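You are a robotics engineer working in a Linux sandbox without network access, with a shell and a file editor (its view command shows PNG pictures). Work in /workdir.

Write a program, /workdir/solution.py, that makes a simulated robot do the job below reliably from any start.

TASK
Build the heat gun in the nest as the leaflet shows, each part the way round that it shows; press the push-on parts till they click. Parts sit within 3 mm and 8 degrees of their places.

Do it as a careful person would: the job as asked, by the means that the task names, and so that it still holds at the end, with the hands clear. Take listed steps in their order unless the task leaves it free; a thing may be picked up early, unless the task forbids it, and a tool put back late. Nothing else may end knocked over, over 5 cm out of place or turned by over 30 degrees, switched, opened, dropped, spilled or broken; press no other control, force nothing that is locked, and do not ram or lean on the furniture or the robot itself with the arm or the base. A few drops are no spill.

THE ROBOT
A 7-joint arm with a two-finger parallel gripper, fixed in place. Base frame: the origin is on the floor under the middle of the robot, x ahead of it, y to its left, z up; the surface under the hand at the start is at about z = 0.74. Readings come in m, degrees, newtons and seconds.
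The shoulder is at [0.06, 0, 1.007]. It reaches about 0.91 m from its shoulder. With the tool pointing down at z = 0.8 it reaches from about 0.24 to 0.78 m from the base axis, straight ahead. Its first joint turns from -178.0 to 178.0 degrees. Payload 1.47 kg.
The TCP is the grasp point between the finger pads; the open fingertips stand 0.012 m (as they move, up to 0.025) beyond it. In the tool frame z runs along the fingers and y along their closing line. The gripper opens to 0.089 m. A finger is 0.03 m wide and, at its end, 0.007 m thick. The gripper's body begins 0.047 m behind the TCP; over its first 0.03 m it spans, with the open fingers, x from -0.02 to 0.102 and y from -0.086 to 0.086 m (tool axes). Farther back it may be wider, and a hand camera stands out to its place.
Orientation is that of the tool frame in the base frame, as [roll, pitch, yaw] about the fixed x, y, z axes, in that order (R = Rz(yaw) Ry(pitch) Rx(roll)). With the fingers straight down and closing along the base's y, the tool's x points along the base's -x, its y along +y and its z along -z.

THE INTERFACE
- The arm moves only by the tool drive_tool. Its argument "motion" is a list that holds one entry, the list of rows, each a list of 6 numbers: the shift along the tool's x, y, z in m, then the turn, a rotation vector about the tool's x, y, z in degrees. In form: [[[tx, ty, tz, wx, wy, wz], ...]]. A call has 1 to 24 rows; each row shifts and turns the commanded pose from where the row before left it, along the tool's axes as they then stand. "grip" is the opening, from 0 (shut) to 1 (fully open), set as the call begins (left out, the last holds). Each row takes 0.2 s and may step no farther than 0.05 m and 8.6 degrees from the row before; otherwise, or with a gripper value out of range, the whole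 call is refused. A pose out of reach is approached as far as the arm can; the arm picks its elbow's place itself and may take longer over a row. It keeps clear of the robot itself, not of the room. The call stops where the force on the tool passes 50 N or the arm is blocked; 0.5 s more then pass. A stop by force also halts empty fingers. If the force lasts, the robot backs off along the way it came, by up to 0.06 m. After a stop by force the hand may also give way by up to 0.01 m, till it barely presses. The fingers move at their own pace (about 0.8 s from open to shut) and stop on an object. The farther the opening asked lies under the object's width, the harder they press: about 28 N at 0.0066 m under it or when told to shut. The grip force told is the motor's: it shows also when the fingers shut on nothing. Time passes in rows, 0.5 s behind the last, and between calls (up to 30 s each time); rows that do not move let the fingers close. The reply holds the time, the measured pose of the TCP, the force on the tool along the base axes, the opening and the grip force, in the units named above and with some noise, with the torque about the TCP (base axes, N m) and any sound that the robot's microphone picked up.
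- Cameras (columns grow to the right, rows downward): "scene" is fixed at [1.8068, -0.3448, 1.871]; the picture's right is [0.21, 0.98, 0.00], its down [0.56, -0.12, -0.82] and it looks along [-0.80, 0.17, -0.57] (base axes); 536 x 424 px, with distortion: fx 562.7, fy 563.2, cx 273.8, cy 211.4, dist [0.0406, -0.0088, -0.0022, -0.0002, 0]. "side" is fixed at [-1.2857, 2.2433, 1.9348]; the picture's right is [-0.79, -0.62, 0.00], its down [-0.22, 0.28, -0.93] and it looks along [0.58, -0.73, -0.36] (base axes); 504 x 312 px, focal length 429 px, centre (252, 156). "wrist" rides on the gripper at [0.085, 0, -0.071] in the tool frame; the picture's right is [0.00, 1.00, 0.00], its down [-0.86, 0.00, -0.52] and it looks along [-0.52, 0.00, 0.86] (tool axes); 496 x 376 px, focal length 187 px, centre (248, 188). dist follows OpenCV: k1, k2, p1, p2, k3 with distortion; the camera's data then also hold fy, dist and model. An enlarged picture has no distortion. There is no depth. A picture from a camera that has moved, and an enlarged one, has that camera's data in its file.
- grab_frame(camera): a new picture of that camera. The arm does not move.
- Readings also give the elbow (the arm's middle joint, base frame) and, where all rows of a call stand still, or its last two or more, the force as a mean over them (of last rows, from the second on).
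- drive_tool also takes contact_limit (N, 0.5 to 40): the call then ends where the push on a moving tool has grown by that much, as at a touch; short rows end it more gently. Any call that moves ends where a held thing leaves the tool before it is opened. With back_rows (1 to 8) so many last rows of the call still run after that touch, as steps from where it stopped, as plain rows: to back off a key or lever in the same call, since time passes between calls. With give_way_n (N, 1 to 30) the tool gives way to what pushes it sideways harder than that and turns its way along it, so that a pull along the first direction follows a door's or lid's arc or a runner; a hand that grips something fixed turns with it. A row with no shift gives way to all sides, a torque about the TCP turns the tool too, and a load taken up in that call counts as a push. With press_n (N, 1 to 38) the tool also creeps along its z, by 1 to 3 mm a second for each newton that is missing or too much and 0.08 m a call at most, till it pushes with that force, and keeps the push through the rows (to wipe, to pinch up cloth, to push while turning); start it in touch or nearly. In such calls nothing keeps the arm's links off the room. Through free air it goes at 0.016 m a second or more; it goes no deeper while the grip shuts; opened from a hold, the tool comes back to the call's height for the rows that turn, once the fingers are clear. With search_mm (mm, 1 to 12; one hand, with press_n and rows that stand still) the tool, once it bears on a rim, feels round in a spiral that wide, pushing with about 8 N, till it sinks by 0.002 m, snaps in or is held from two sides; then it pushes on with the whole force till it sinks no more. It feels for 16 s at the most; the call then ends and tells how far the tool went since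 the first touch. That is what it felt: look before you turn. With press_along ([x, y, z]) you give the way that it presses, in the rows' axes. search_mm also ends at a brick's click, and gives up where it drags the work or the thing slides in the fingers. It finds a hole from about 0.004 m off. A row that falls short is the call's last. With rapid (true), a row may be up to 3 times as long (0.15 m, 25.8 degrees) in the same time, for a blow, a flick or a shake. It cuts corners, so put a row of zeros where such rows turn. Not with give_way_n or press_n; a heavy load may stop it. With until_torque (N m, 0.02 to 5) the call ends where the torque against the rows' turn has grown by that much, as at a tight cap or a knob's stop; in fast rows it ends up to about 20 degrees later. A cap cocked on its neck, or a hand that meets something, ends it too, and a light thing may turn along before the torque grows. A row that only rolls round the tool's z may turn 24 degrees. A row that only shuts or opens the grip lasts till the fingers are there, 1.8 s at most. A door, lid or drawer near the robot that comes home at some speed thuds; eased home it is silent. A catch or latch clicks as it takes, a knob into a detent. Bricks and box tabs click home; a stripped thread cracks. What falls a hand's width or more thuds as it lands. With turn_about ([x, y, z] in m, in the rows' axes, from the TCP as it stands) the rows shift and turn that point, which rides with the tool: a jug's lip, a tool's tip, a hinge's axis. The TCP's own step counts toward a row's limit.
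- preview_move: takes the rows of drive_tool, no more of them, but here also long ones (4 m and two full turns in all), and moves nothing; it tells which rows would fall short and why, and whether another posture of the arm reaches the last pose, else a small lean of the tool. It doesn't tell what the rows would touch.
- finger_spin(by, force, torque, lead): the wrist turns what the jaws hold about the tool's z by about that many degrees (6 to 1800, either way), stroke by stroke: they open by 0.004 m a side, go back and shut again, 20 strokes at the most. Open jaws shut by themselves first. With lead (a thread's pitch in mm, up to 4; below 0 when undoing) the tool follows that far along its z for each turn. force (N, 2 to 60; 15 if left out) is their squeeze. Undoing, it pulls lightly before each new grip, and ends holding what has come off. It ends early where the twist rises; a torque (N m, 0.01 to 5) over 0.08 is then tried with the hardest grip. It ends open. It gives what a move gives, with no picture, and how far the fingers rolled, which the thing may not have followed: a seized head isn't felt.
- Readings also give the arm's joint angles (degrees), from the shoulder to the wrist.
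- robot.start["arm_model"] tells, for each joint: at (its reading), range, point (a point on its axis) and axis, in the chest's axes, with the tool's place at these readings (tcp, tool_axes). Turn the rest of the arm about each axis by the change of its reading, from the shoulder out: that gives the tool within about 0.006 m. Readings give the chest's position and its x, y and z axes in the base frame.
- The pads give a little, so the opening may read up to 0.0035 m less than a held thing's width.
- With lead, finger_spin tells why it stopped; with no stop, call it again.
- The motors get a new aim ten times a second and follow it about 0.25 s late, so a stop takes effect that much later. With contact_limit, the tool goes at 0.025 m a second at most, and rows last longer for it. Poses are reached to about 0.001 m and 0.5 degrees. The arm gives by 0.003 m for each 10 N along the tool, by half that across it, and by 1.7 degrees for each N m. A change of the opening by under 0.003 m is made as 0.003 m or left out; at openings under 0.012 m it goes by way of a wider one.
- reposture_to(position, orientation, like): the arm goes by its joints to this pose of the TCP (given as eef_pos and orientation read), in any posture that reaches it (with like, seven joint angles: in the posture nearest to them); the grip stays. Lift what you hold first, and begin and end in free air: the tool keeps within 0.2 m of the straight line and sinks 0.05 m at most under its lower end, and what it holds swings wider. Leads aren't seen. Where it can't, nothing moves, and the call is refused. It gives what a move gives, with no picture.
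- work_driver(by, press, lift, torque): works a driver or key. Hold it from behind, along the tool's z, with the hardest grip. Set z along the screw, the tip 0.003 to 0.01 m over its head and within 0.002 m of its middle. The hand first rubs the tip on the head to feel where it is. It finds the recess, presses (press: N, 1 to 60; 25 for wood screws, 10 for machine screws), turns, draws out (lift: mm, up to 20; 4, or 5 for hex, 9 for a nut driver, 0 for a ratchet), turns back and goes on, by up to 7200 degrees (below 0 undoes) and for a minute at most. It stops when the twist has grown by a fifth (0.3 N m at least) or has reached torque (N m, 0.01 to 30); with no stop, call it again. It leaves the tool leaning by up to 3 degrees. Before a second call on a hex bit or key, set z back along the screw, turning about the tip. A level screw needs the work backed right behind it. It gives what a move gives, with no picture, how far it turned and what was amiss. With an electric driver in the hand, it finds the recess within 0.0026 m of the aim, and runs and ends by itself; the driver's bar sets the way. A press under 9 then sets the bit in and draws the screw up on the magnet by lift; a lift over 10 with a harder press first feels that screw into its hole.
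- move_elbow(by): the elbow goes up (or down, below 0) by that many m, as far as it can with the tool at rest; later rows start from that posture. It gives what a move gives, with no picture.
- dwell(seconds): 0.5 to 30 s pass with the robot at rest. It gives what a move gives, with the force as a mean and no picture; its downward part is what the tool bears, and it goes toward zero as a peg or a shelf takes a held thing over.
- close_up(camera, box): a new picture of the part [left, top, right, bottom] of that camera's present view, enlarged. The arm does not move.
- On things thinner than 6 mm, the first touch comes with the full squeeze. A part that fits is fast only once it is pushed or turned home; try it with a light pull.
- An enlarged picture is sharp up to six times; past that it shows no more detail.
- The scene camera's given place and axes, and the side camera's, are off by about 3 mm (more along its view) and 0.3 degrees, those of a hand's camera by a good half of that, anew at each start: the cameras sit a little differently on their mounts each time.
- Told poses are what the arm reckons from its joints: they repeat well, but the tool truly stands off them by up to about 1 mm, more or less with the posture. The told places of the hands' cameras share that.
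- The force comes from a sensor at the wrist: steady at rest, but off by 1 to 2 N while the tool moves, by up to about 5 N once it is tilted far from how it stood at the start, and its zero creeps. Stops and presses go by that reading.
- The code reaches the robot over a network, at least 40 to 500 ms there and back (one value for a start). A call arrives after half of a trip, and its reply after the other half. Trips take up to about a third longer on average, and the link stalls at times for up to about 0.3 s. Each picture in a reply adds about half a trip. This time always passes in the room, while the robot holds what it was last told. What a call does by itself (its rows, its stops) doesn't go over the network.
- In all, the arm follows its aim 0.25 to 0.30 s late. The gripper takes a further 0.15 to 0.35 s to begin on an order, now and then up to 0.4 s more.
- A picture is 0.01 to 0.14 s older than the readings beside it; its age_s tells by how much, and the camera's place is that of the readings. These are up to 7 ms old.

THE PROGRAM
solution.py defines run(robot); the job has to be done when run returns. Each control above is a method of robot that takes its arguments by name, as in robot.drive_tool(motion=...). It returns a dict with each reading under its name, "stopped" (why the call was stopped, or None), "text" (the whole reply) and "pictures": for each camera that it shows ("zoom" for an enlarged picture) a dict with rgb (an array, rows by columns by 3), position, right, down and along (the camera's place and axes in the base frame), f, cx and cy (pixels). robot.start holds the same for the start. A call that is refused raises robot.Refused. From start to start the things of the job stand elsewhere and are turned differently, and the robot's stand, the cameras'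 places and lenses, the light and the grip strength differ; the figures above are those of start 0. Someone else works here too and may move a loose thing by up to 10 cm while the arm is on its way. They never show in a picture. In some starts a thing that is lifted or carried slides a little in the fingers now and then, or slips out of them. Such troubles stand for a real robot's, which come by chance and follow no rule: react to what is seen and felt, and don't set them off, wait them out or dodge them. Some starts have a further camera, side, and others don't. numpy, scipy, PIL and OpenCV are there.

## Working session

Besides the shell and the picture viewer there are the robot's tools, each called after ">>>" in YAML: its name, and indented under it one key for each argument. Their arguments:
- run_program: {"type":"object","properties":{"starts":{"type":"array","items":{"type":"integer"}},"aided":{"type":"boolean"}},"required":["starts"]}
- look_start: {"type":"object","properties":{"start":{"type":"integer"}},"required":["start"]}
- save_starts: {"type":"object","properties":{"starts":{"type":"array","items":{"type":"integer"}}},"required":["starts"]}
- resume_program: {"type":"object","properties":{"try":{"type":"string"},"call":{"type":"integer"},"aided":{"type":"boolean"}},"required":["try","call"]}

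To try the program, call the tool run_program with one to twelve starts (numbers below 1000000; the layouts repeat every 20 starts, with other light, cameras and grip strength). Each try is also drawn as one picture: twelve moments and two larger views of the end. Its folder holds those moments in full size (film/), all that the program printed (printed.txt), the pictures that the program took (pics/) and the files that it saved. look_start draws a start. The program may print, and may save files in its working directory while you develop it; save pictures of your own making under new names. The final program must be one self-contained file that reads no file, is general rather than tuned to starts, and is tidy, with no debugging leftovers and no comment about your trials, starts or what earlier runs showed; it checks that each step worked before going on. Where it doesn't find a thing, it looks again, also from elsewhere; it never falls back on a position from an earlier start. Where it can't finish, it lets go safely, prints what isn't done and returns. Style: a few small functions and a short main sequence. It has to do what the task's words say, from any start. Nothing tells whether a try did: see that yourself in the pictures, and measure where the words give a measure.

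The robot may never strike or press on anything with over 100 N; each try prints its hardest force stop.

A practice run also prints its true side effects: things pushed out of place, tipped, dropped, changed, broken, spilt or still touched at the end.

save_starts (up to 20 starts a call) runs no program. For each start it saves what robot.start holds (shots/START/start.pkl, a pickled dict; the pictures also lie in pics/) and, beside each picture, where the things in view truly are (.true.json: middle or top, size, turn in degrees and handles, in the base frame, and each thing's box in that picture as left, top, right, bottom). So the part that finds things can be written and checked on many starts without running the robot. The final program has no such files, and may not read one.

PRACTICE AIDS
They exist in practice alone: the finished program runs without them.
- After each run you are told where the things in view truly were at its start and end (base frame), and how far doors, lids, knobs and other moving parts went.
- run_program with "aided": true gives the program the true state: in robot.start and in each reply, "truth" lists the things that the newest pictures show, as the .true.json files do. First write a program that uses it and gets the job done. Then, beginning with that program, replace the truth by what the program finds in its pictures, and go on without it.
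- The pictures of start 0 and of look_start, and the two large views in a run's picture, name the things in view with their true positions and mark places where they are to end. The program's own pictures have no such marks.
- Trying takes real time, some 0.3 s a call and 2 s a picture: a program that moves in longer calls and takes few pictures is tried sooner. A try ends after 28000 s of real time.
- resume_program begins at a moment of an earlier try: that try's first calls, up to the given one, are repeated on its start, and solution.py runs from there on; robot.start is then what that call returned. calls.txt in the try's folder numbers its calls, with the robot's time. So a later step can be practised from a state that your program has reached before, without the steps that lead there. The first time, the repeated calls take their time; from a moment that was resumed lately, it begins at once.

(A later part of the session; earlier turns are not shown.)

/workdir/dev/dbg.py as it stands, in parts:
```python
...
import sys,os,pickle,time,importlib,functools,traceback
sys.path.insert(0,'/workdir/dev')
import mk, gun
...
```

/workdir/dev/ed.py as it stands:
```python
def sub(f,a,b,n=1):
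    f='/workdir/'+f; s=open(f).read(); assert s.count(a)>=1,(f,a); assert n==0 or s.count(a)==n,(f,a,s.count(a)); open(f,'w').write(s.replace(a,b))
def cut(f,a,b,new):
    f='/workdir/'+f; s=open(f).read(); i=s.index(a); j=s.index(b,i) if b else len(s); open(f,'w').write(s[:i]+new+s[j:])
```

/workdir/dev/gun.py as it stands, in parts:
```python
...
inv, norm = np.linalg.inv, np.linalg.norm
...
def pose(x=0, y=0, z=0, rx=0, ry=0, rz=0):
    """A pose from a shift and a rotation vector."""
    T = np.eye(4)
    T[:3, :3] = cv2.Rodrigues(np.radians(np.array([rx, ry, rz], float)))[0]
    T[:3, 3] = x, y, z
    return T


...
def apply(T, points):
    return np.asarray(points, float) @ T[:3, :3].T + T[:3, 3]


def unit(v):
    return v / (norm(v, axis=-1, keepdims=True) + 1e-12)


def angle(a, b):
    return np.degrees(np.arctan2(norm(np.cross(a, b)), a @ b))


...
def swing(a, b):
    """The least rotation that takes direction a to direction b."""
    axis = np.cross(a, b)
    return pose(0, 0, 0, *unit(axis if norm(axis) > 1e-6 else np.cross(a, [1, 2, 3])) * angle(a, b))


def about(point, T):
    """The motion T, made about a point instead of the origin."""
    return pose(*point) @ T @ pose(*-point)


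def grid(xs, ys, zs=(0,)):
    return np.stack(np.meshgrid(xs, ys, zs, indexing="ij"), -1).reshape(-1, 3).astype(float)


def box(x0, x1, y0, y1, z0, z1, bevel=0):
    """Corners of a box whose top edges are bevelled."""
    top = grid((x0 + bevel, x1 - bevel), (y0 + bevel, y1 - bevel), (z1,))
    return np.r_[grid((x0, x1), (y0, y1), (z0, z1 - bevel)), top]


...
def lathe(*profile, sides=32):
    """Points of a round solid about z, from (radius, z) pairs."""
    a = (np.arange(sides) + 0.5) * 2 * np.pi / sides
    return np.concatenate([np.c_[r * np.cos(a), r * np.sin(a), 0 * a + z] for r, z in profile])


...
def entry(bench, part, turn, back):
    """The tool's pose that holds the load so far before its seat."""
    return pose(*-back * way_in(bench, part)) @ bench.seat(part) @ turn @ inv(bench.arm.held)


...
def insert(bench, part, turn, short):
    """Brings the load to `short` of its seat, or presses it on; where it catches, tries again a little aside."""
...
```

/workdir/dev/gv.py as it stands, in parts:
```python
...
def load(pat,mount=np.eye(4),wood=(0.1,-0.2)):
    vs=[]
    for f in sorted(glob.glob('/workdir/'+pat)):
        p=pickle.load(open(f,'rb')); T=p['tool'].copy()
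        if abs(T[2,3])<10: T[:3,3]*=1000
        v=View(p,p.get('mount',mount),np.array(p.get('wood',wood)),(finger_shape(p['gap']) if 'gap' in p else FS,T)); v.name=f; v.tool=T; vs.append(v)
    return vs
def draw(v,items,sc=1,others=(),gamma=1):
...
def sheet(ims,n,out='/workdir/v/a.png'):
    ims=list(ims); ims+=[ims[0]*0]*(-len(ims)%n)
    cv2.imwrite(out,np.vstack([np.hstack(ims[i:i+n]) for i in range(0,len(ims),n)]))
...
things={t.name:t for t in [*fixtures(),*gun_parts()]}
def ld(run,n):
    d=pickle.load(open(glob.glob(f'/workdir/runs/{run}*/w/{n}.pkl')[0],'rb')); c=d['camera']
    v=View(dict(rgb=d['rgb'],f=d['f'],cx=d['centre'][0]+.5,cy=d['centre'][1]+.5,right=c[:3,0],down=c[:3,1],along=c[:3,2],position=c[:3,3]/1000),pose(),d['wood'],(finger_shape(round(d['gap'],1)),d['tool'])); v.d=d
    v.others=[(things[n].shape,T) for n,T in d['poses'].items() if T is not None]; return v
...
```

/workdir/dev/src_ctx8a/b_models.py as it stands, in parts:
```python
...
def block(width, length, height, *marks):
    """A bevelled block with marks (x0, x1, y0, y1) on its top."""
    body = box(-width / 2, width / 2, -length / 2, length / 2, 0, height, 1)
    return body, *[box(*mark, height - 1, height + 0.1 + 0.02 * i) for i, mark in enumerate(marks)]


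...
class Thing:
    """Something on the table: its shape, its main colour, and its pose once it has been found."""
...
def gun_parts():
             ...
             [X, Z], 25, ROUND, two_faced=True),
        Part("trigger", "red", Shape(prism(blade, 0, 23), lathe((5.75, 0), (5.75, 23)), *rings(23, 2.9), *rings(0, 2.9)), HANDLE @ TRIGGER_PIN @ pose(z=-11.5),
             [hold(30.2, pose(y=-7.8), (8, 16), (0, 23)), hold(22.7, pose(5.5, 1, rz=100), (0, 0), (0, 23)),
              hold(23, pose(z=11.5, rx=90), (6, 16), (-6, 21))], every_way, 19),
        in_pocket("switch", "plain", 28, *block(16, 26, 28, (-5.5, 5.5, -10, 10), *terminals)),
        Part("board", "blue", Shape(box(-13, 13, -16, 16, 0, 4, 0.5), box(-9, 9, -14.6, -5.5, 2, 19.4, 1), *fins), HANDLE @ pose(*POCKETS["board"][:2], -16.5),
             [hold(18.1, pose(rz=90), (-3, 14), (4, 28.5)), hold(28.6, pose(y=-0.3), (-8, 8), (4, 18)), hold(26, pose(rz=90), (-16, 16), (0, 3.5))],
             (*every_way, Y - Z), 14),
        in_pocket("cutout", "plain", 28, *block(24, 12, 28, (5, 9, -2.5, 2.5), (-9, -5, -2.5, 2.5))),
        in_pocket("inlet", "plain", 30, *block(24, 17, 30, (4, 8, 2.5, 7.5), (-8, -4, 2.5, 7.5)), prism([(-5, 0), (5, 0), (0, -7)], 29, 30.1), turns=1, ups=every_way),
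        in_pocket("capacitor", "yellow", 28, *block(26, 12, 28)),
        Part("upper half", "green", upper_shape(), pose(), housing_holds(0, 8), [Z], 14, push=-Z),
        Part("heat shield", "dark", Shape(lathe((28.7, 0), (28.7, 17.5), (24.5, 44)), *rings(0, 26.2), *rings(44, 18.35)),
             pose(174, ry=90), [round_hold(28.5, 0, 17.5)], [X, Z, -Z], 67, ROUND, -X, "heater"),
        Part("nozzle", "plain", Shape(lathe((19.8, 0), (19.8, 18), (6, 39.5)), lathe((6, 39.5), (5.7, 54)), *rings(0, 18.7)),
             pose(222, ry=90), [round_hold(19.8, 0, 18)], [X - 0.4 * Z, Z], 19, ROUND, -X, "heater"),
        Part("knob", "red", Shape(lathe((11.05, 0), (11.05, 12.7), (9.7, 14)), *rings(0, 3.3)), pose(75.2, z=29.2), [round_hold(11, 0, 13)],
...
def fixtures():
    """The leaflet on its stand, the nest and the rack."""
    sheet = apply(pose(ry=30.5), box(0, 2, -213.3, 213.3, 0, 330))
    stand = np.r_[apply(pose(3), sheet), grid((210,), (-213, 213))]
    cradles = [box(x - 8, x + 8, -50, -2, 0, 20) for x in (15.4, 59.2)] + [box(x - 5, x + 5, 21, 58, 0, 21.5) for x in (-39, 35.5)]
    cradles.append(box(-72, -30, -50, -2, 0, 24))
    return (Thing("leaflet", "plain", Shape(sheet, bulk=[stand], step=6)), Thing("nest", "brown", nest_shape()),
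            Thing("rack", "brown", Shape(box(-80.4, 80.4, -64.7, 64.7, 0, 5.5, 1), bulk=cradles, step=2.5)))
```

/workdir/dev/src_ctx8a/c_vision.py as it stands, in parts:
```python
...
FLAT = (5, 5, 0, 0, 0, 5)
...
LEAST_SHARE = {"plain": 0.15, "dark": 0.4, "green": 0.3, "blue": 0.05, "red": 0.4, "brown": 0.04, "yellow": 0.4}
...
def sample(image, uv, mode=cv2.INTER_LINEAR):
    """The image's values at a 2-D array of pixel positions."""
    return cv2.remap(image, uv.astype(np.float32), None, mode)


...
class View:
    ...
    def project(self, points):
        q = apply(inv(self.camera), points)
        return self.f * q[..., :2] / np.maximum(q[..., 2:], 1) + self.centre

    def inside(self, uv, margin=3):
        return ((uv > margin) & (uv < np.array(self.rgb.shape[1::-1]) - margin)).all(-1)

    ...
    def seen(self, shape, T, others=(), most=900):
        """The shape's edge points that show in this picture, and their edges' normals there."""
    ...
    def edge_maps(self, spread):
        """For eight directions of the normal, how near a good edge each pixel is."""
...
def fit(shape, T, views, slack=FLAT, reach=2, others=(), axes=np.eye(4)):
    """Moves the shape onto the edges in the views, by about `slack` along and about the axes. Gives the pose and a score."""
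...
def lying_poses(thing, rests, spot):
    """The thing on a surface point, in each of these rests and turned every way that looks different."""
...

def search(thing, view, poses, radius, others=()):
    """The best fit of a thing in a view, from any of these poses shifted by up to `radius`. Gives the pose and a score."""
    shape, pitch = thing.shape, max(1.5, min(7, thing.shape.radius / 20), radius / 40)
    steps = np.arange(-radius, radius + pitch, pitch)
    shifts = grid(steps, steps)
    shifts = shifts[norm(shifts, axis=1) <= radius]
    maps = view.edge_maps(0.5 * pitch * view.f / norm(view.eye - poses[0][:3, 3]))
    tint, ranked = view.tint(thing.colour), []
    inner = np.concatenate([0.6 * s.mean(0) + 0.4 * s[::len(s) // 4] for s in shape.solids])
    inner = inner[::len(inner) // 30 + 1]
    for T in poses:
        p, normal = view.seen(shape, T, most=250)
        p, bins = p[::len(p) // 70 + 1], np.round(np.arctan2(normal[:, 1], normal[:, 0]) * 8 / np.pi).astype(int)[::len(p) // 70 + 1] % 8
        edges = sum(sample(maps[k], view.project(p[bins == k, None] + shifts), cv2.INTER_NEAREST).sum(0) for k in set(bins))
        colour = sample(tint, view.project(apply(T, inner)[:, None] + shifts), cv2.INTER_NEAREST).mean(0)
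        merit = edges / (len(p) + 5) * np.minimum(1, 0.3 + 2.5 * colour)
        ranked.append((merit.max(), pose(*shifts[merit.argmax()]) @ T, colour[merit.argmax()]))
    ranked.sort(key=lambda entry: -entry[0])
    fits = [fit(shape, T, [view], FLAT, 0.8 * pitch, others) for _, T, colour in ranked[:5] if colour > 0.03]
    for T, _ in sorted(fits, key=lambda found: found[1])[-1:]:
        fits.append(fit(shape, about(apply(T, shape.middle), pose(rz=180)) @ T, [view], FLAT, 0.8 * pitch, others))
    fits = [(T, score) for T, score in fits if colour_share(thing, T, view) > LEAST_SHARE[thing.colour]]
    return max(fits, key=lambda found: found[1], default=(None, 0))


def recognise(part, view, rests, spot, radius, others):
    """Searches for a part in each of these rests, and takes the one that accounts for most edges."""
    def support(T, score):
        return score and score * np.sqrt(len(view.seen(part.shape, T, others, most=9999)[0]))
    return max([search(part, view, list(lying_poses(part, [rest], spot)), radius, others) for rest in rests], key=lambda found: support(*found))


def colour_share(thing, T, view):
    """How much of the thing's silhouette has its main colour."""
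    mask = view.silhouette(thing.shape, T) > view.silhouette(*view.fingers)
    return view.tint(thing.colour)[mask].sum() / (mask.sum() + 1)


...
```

View /workdir/v/a.png

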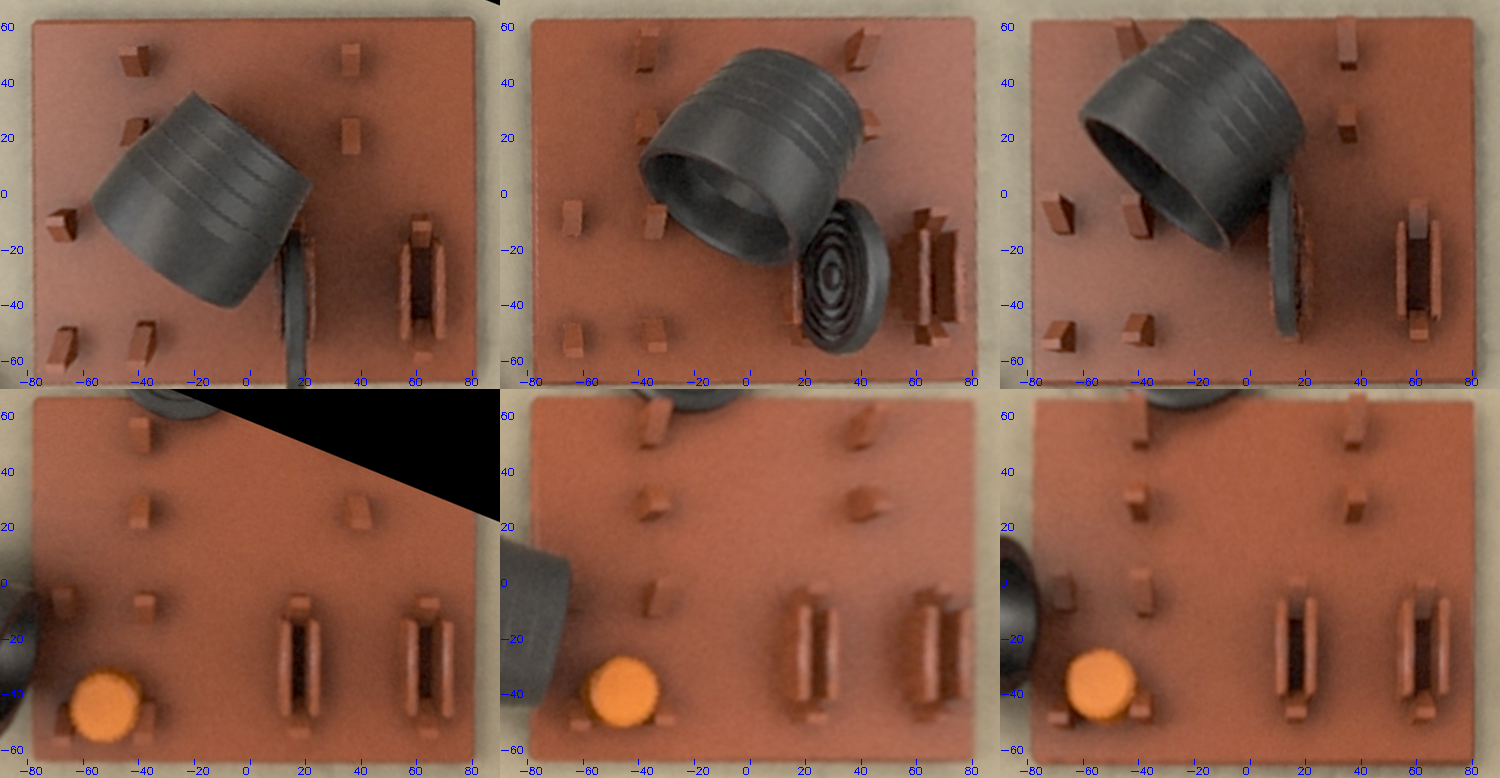

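```bash
cd /workdir; cat > /tmp/e.py <<'E'
import sys; sys.path.insert(0,'/workdir/dev')
from ed import *
cut('src/b_models.py','    cradles = [box(x - 8','    return (Thing("leaflet"','''    pegs = [box(x - 4.5, x + 4.5, y - 6.5, y + 6.5, 0, 22) for x, y in (*product((-39, 35.5), (26, 53)), *product((-66, -37.5), (-7, -46)))]
    slots = [box(x - 8, x + 8, -50, -2, 0, 20) for x in (15.4, 59.2)]
''')
sub('src/b_models.py','bulk=cradles, step=2.5','bulk=pegs + slots, step=2.5')
cut('src/c_vision.py','def search(','def recognise','''def disc_grid(radius, pitch):
    shifts = grid(*[np.arange(-radius, radius + pitch, pitch)] * 2)
    return shifts[norm(shifts, axis=1) <= radius]


def matcher(thing, view, blur, others):
    """A function that tells, for a pose and each of some shifts, how well the view's edges and colours suit the thing."""
    def merits(T, shifts):
        p, normal = view.seen(thing.shape, T, most=250)
        p, normal = p[::len(p) // 70 + 1], normal[::len(p) // 70 + 1]
        bins = np.round(np.arctan2(normal[:, 1], normal[:, 0]) * 8 / np.pi).astype(int) % 8
        edges = sum(sample(maps[k], view.project(p[bins == k, None] + shifts), cv2.INTER_NEAREST).sum(0) for k in set(bins))
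        colour = sample(tint, view.project(apply(T, inner)[:, None] + shifts), cv2.INTER_NEAREST).mean(0)
        return edges / (len(p) + 5) * np.minimum(1, 0.3 + 2.5 * colour) * (colour > 0.03)

    maps, tint = view.edge_maps(blur), view.tint(thing.colour)
    inner = np.concatenate([0.6 * s.mean(0) + 0.4 * s[::len(s) // 4] for s in thing.shape.solids])
    inner = inner[::len(inner) // 30 + 1]
    return merits


def best_shifts(merits, poses, shifts, count):
    """So many of the poses that suit best, each at its best shift, with their merits."""
    ranked = [(row.max(), pose(*shifts[row.argmax()]) @ T) for T in poses for row in [merits(T, shifts)]]
    return [entry for entry in sorted(ranked, key=lambda entry: -entry[0])[:count] if entry[0] > 0]


def search(thing, view, poses, radius, others=()):
    """The best fit of a thing in a view, from any of these poses shifted by up to `radius`. Gives the pose and a score."""
    shape, pitch = thing.shape, max(1.5, min(7, thing.shape.radius / 20), radius / 40)
    merits = matcher(thing, view, 0.5 * pitch * view.f / norm(view.eye - poses[0][:3, 3]), others)
    fits = [fit(shape, T, [view], FLAT, 0.8 * pitch, others) for _, T in best_shifts(merits, poses, disc_grid(radius, pitch), 5)]
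    for T, _ in sorted(fits, key=lambda found: found[1])[-1:]:
        fits.append(fit(shape, about(apply(T, shape.middle), pose(rz=180)) @ T, [view], FLAT, 0.8 * pitch, others))
    fits = [(T, score) for T, score in fits if colour_share(thing, T, view) > LEAST_SHARE[thing.colour]]
    return max(fits, key=lambda found: found[1], default=(None, 0))


def tumbled_poses(part, spot):
    """The part with its centre at a spot, turned every way that looks different."""
    ups = [rest[2, :3] for rest in part.rests]
    for polar in np.arange(0, 91 if len(part.alike) > part.turns else 181, 18):
        count = 1 + int(20 * np.sin(np.radians(polar)) / part.turns)
        ups += [(pose(rz=360 * i / count / part.turns) @ pose(ry=polar))[:3, 2] for i in range(count)]
    return [pose(*spot, rz=yaw) @ swing(up, Z) @ pose(*-part.shape.centre) for up in ups for yaw in range(0, 360, 15)]


def support(shape, T, score, views, others):
    """A fit's score, weighted by the number of edge points that it rests on."""
    return score and score * np.sqrt(sum(len(view.seen(shape, T, others, most=9999)[0]) for view in views))


def search_tumbled(part, views, spot, radius, others):
    """The best fit of a part that lies any way round and at any height near a spot, in views from several sides."""
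    shape, found = part.shape, []
    matchers = [matcher(part, view, 1.3 * view.f / norm(view.eye - spot), others) for view in views]
    for view, merits in zip(views, matchers):
        for _, T in best_shifts(merits, tumbled_poses(part, spot), disc_grid(radius, 2), 100):
            ray = np.arange(-35, 36, 2)[:, None] * unit(view.eye - apply(T, shape.centre))
            found += best_shifts(lambda *shifted: sum(merits(*shifted) for merits in matchers), [T], ray, 1)
    fits = [fit(shape, T, views, (5, 5, 5, 12, 12, 12), 2.5, others) for _, T in sorted(found, key=lambda entry: -entry[0])[:25]]
    fits = [(T, score) for T, score in fits if max(colour_share(part, T, view) for view in views) > LEAST_SHARE[part.colour]]
    return max(fits, key=lambda found: found[1] * support(shape, *found, views, others), default=(None, 0))


''')
cut('src/c_vision.py','    def support(T, score)','def colour_share','''    found = [search(part, view, list(lying_poses(part, [rest], spot)), radius, others) for rest in rests]
    return max(found, key=lambda entry: support(part.shape, *entry, [view], others))


''')
E
python /tmp/e.py; cat > dev/t30.py <<'E'
import sys; sys.path.insert(0,'/workdir/dev')
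from gv import *
import multiprocessing as mp
cv2.setNumThreads(1)
mode=sys.argv[1]; pick=sys.argv[2:]
D=[(f.split('/')[-2],d) for f in sorted(glob.glob('/workdir/runs/041_start*/drops.pkl')) for d in pickle.load(open(f,'rb')) if d['close']]
D=[(i,r,d) for i,(r,d) in enumerate(D) if not pick or str(i) in pick]
def job(a):
    i,run,d=a; rng=np.random.default_rng(i); p=things[d['name']]; c=np.array(d['truth']['centre'])*1000
    vs=[ld(run,n) for n in d[mode]]
    if mode=='wide' and not all(v.inside(v.project(c),15) for v in vs): return None
    spot=np.r_[c[:2]+rng.uniform(-1,1,2)*(8 if mode=='close' else 38),d['table']+(30 if mode=='wide' else c[2]-d['table']+rng.uniform(-10,10))]
    t=time.process_time(); T,s=search_tumbled(p,vs,spot,20 if mode=='close' else 65,vs[0].others); t=time.process_time()-t
    if T is None: return f'{i} {run[9:]} {p.name} NONE',cv2.resize(draw(vs[0],[]),(248,188))
    q=apply(T,p.shape.corners); err=apply(T,p.shape.middle)-c
    im=draw(vs[0],[(p.shape,T)],1,vs[0].others)
    if mode=='wide':
        u=vs[0].project(spot); im=cv2.getRectSubPix(im,(248,188),tuple(map(float,u)))
    im=cv2.resize(im,(248,188),interpolation=cv2.INTER_AREA); cv2.putText(im,f'{i} {s:.2f}',(2,12),0,.45,(0,0,255),1)
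    tilt=angle(T[:3,2],Z); dt=abs(tilt-d['truth']['tilt']); dt=min(dt,abs(180-tilt-d['truth']['tilt'])) if len(p.alike)>p.turns else dt
    return f"{i} {run[9:]} {p.name} s{s:.2f} err {norm(err):.1f} tilt {tilt:.0f}/{d['truth']['tilt']} {t:.0f}s {'BAD' if norm(err)>4 else 'tilt' if dt>6 else ''}",im
R=[r for r in mp.Pool(2).map(job,D,1) if r]
for r in R: print(r[0])
sheet([r[1] for r in R],min(7,len(R)))
E
OMP_NUM_THREADS=1 OPENBLAS_NUM_THREADS=1 timeout 570 python dev/t30.py close; nproc
```

```text
0 19 air grille s0.75 err 0.6 tilt 12/12 11s 
1 19 heat shield s0.73 err 0.6 tilt 100/100 15s 
2 19 inlet s0.64 err 0.6 tilt 0/0 39s 
3 19 switch s0.63 err 0.8 tilt 89/90 23s 
4 19 fan wheel s0.65 err 0.9 tilt 180/180 19s 
5 19 trigger s0.67 err 0.5 tilt 90/90 39s 
6 19 nozzle s0.61 err 0.5 tilt 110/110 14s 
7 41 heat shield s0.73 err 0.2 tilt 99/99 15s 
8 41 cutout s0.67 err 0.6 tilt 89/90 23s 
9 41 fan wheel s0.67 err 0.6 tilt 180/180 16s 
10 41 switch s0.66 err 0.8 tilt 89/90 26s 
11 41 inlet s0.69 err 0.4 tilt 0/0 40s 
12 41 trigger s0.68 err 0.8 tilt 90/90 40s 
13 43 board s0.70 err 0.7 tilt 96/95 48s 
14 43 nozzle s0.66 err 0.9 tilt 121/121 13s 
15 43 switch s0.73 err 1.0 tilt 35/36 26s 
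16 43 cutout s0.64 err 1.2 tilt 90/90 21s 
17 43 grip pad s0.54 err 0.3 tilt 180/180 25s 
18 43 fan wheel s0.73 err 0.9 tilt 180/0 17s tilt
19 43 inlet s0.71 err 1.4 tilt 89/90 37s 
20 45 heat shield s0.77 err 0.6 tilt 109/109 14s 
21 45 cutout s0.69 err 0.5 tilt 89/90 24s 
22 45 grip pad s0.62 err 0.3 tilt 56/56 26s 
23 45 inlet s0.69 err 0.9 tilt 90/90 39s 
24 45 capacitor s0.77 err 1.0 tilt 91/90 20s 
25 45 fan wheel s0.71 err 0.7 tilt 164/164 24s 
26 45 nozzle s0.65 err 0.3 tilt 110/110 12s 
27 46 grip pad s0.63 err 0.9 tilt 13/12 24s 
28 46 capacitor s0.69 err 0.8 tilt 89/90 21s 
29 46 trigger s0.72 err 0.9 tilt 180/180 38s 
30 46 fan wheel s0.74 err 0.7 tilt 88/88 22s 
31 46 knob s0.53 err 0.9 tilt 131/131 11s 
32 46 board s0.28 err 7.8 tilt 74/99 47s BAD
33 46 cutout s0.70 err 1.0 tilt 0/0 24s 
34 48 switch s0.53 err 1.1 tilt 139/141 23s 
35 48 nozzle s0.64 err 0.8 tilt 111/111 11s 
36 48 trigger s0.74 err 1.0 tilt 90/90 40s 
37 48 fan wheel s0.73 err 1.3 tilt 9/9 17s 
38 48 motor s0.64 err 2.1 tilt 47/48 13s 
39 53 capacitor s0.65 err 1.0 tilt 96/97 21s 
40 53 fan wheel s0.38 err 11.1 tilt 92/87 17s BAD
41 53 nozzle s0.64 err 0.6 tilt 109/109 15s 
42 53 cutout s0.67 err 0.4 tilt 0/0 23s 
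43 53 inlet s0.64 err 0.7 tilt 90/90 36s 
2
```

```bash
cd /workdir; cat > /tmp/e.py <<'E'
import sys; sys.path.insert(0,'/workdir/dev')
from ed import *
cut('src/c_vision.py','    fits = [fit(shape, T, views, (5, 5, 5, 12','def recognise','''    starts = [T for _, T in sorted(found, key=lambda entry: -entry[0])[:25]]
    for reach in 2.5, 1:
        fits = [fit(shape, T, views, (5, 5, 5, 12, 12, 12), reach, others) for T in starts]
        fits = [(T, score) for T, score in fits if max(colour_share(part, T, view) for view in views) > LEAST_SHARE[part.colour]]
        best, score = max(fits, key=lambda entry: entry[1] * support(shape, *entry, views, others), default=(None, 0))
        starts = [best @ about(shape.middle, pose(0, 0, 0, *180 * axis)) for axis in (0 * X, X, Y, Z) if score]
    return best, score


''')
sub('dev/t30.py',"    tilt=angle(","""    if len(pick)>0 and mode=='close':
        im=np.hstack([cv2.getRectSubPix(draw(v,[(p.shape,T)],1,v.others),(260,240),(248.,188.)) for v in vs]); cv2.putText(im,f'{i} {s:.2f}',(2,12),0,.45,(0,0,255),1)
        o=vs[0].others; print(i,p.name,[f'{sc*support(p.shape,U,sc,vs,o):.1f}' for ax in (0*X,X,Y,Z) for U,sc in [fit(p.shape,T@about(p.shape.middle,pose(0,0,0,*180*ax)),vs,(5,5,5,12,12,12),1,o)]])
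    tilt=angle(""")
sub('dev/t30.py',"min(7,len(R))","2 if pick and mode=='close' else min(7,len(R))")
E
python /tmp/e.py; OMP_NUM_THREADS=1 OPENBLAS_NUM_THREADS=1 timeout 570 python dev/t30.py close 3 8 10 16 19 21 23 34 43 18
```

```text
3 switch ['7.8', '6.9', '7.0', '7.8']
16 cutout ['7.7', '7.5', '7.6', '7.7']
19 inlet ['10.5', '8.9', '9.2', '9.9']
34 switch ['5.3', '5.2', '5.2', '5.3']
43 inlet ['7.6', '6.4', '6.2', '7.5']
3 19 switch s0.63 err 0.8 tilt 89/90 29s 
8 41 cutout s0.67 err 0.6 tilt 89/90 20s 
10 41 switch s0.66 err 0.8 tilt 89/90 22s 
16 43 cutout s0.64 err 1.2 tilt 90/90 21s 
18 43 fan wheel s0.74 err 0.9 tilt 0/0 19s 
19 43 inlet s0.71 err 1.4 tilt 89/90 38s 
21 45 cutout s0.69 err 0.5 tilt 89/90 25s 
23 45 inlet s0.69 err 0.9 tilt 90/90 39s 
34 48 switch s0.53 err 1.1 tilt 139/141 28s 
43 53 inlet s0.64 err 0.7 tilt 90/90 37s 
```

View /workdir/v/a.png

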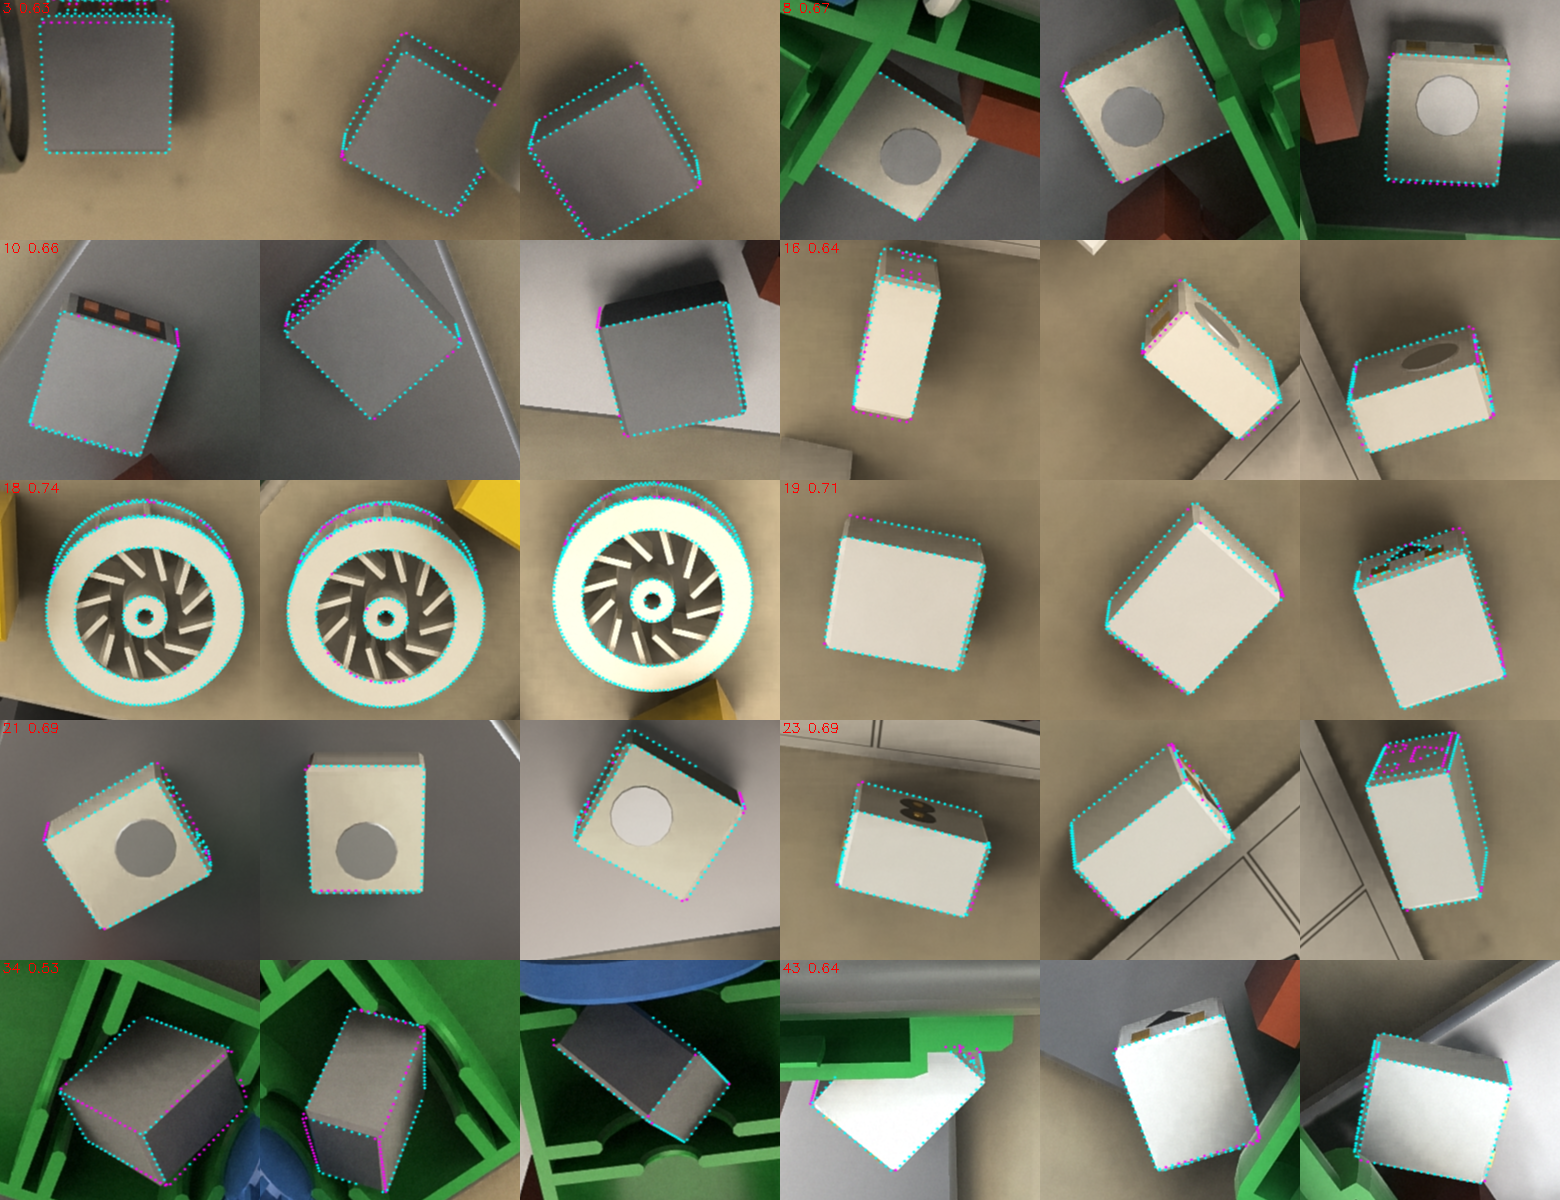

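```bash
cd /workdir; cat > /tmp/e.py <<'E'
import sys; sys.path.insert(0,'/workdir/dev')
from ed import *
sub('src/c_vision.py','''        starts = [best @ about(shape.middle, pose(0, 0, 0, *180 * axis)) for axis in (0 * X, X, Y, Z) if score]''','''        starts = [best @ about(shape.middle, pose(0, 0, 0, *turn)) for turn in Rotation.create_group("O").as_rotvec(degrees=True) if score]''')
sub('src/b_models.py','''*block(24, 12, 28, (5, 9, -2.5, 2.5), (-9, -5, -2.5, 2.5))),''','''*block(24, 12, 28, (5, 9, -2.5, 2.5), (-9, -5, -2.5, 2.5)),
                  apply(pose(z=18.4, rx=90), lathe((6.4, -6.1), (6.4, 6.1)))),''')
E
python /tmp/e.py; (OMP_NUM_THREADS=1 OPENBLAS_NUM_THREADS=1 python dev/t30.py wide > /tmp/wide.txt 2>&1; cp v/a.png v/wide.png) & sleep 575; cat /tmp/wide.txt
```

```text
(no output)
```

```bash
cd /workdir; cat /tmp/wide.txt; ps aux | grep t30 | head -5; grep -n "create_group" src/c_vision.py; grep -n "18.4" src/b_models.py
```

```text
agent     9576  0.0  0.0   4320  2632 ?        S    16:29   0:00 grep t30
260:        starts = [best @ about(shape.middle, pose(0, 0, 0, *turn)) for turn in Rotation.create_group("O").as_rotvec(degrees=True) if score]
195:                  apply(pose(z=18.4, rx=90), lathe((6.4, -6.1), (6.4, 6.1)))),
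```

```bash
cd /workdir && cat /tmp/wide.txt | tail -60; ps aux | grep t30 | head; wc -l src/*.py
```

```text
agent     9598  0.0  0.0   4320  2608 ?        S    16:30   0:00 grep t30
  155 src/a_geometry.py
  221 src/b_models.py
  321 src/c_vision.py
  171 src/d_planning.py
  131 src/e_arm.py
  233 src/f_finding.py
  379 src/g_building.py
 1611 total
```

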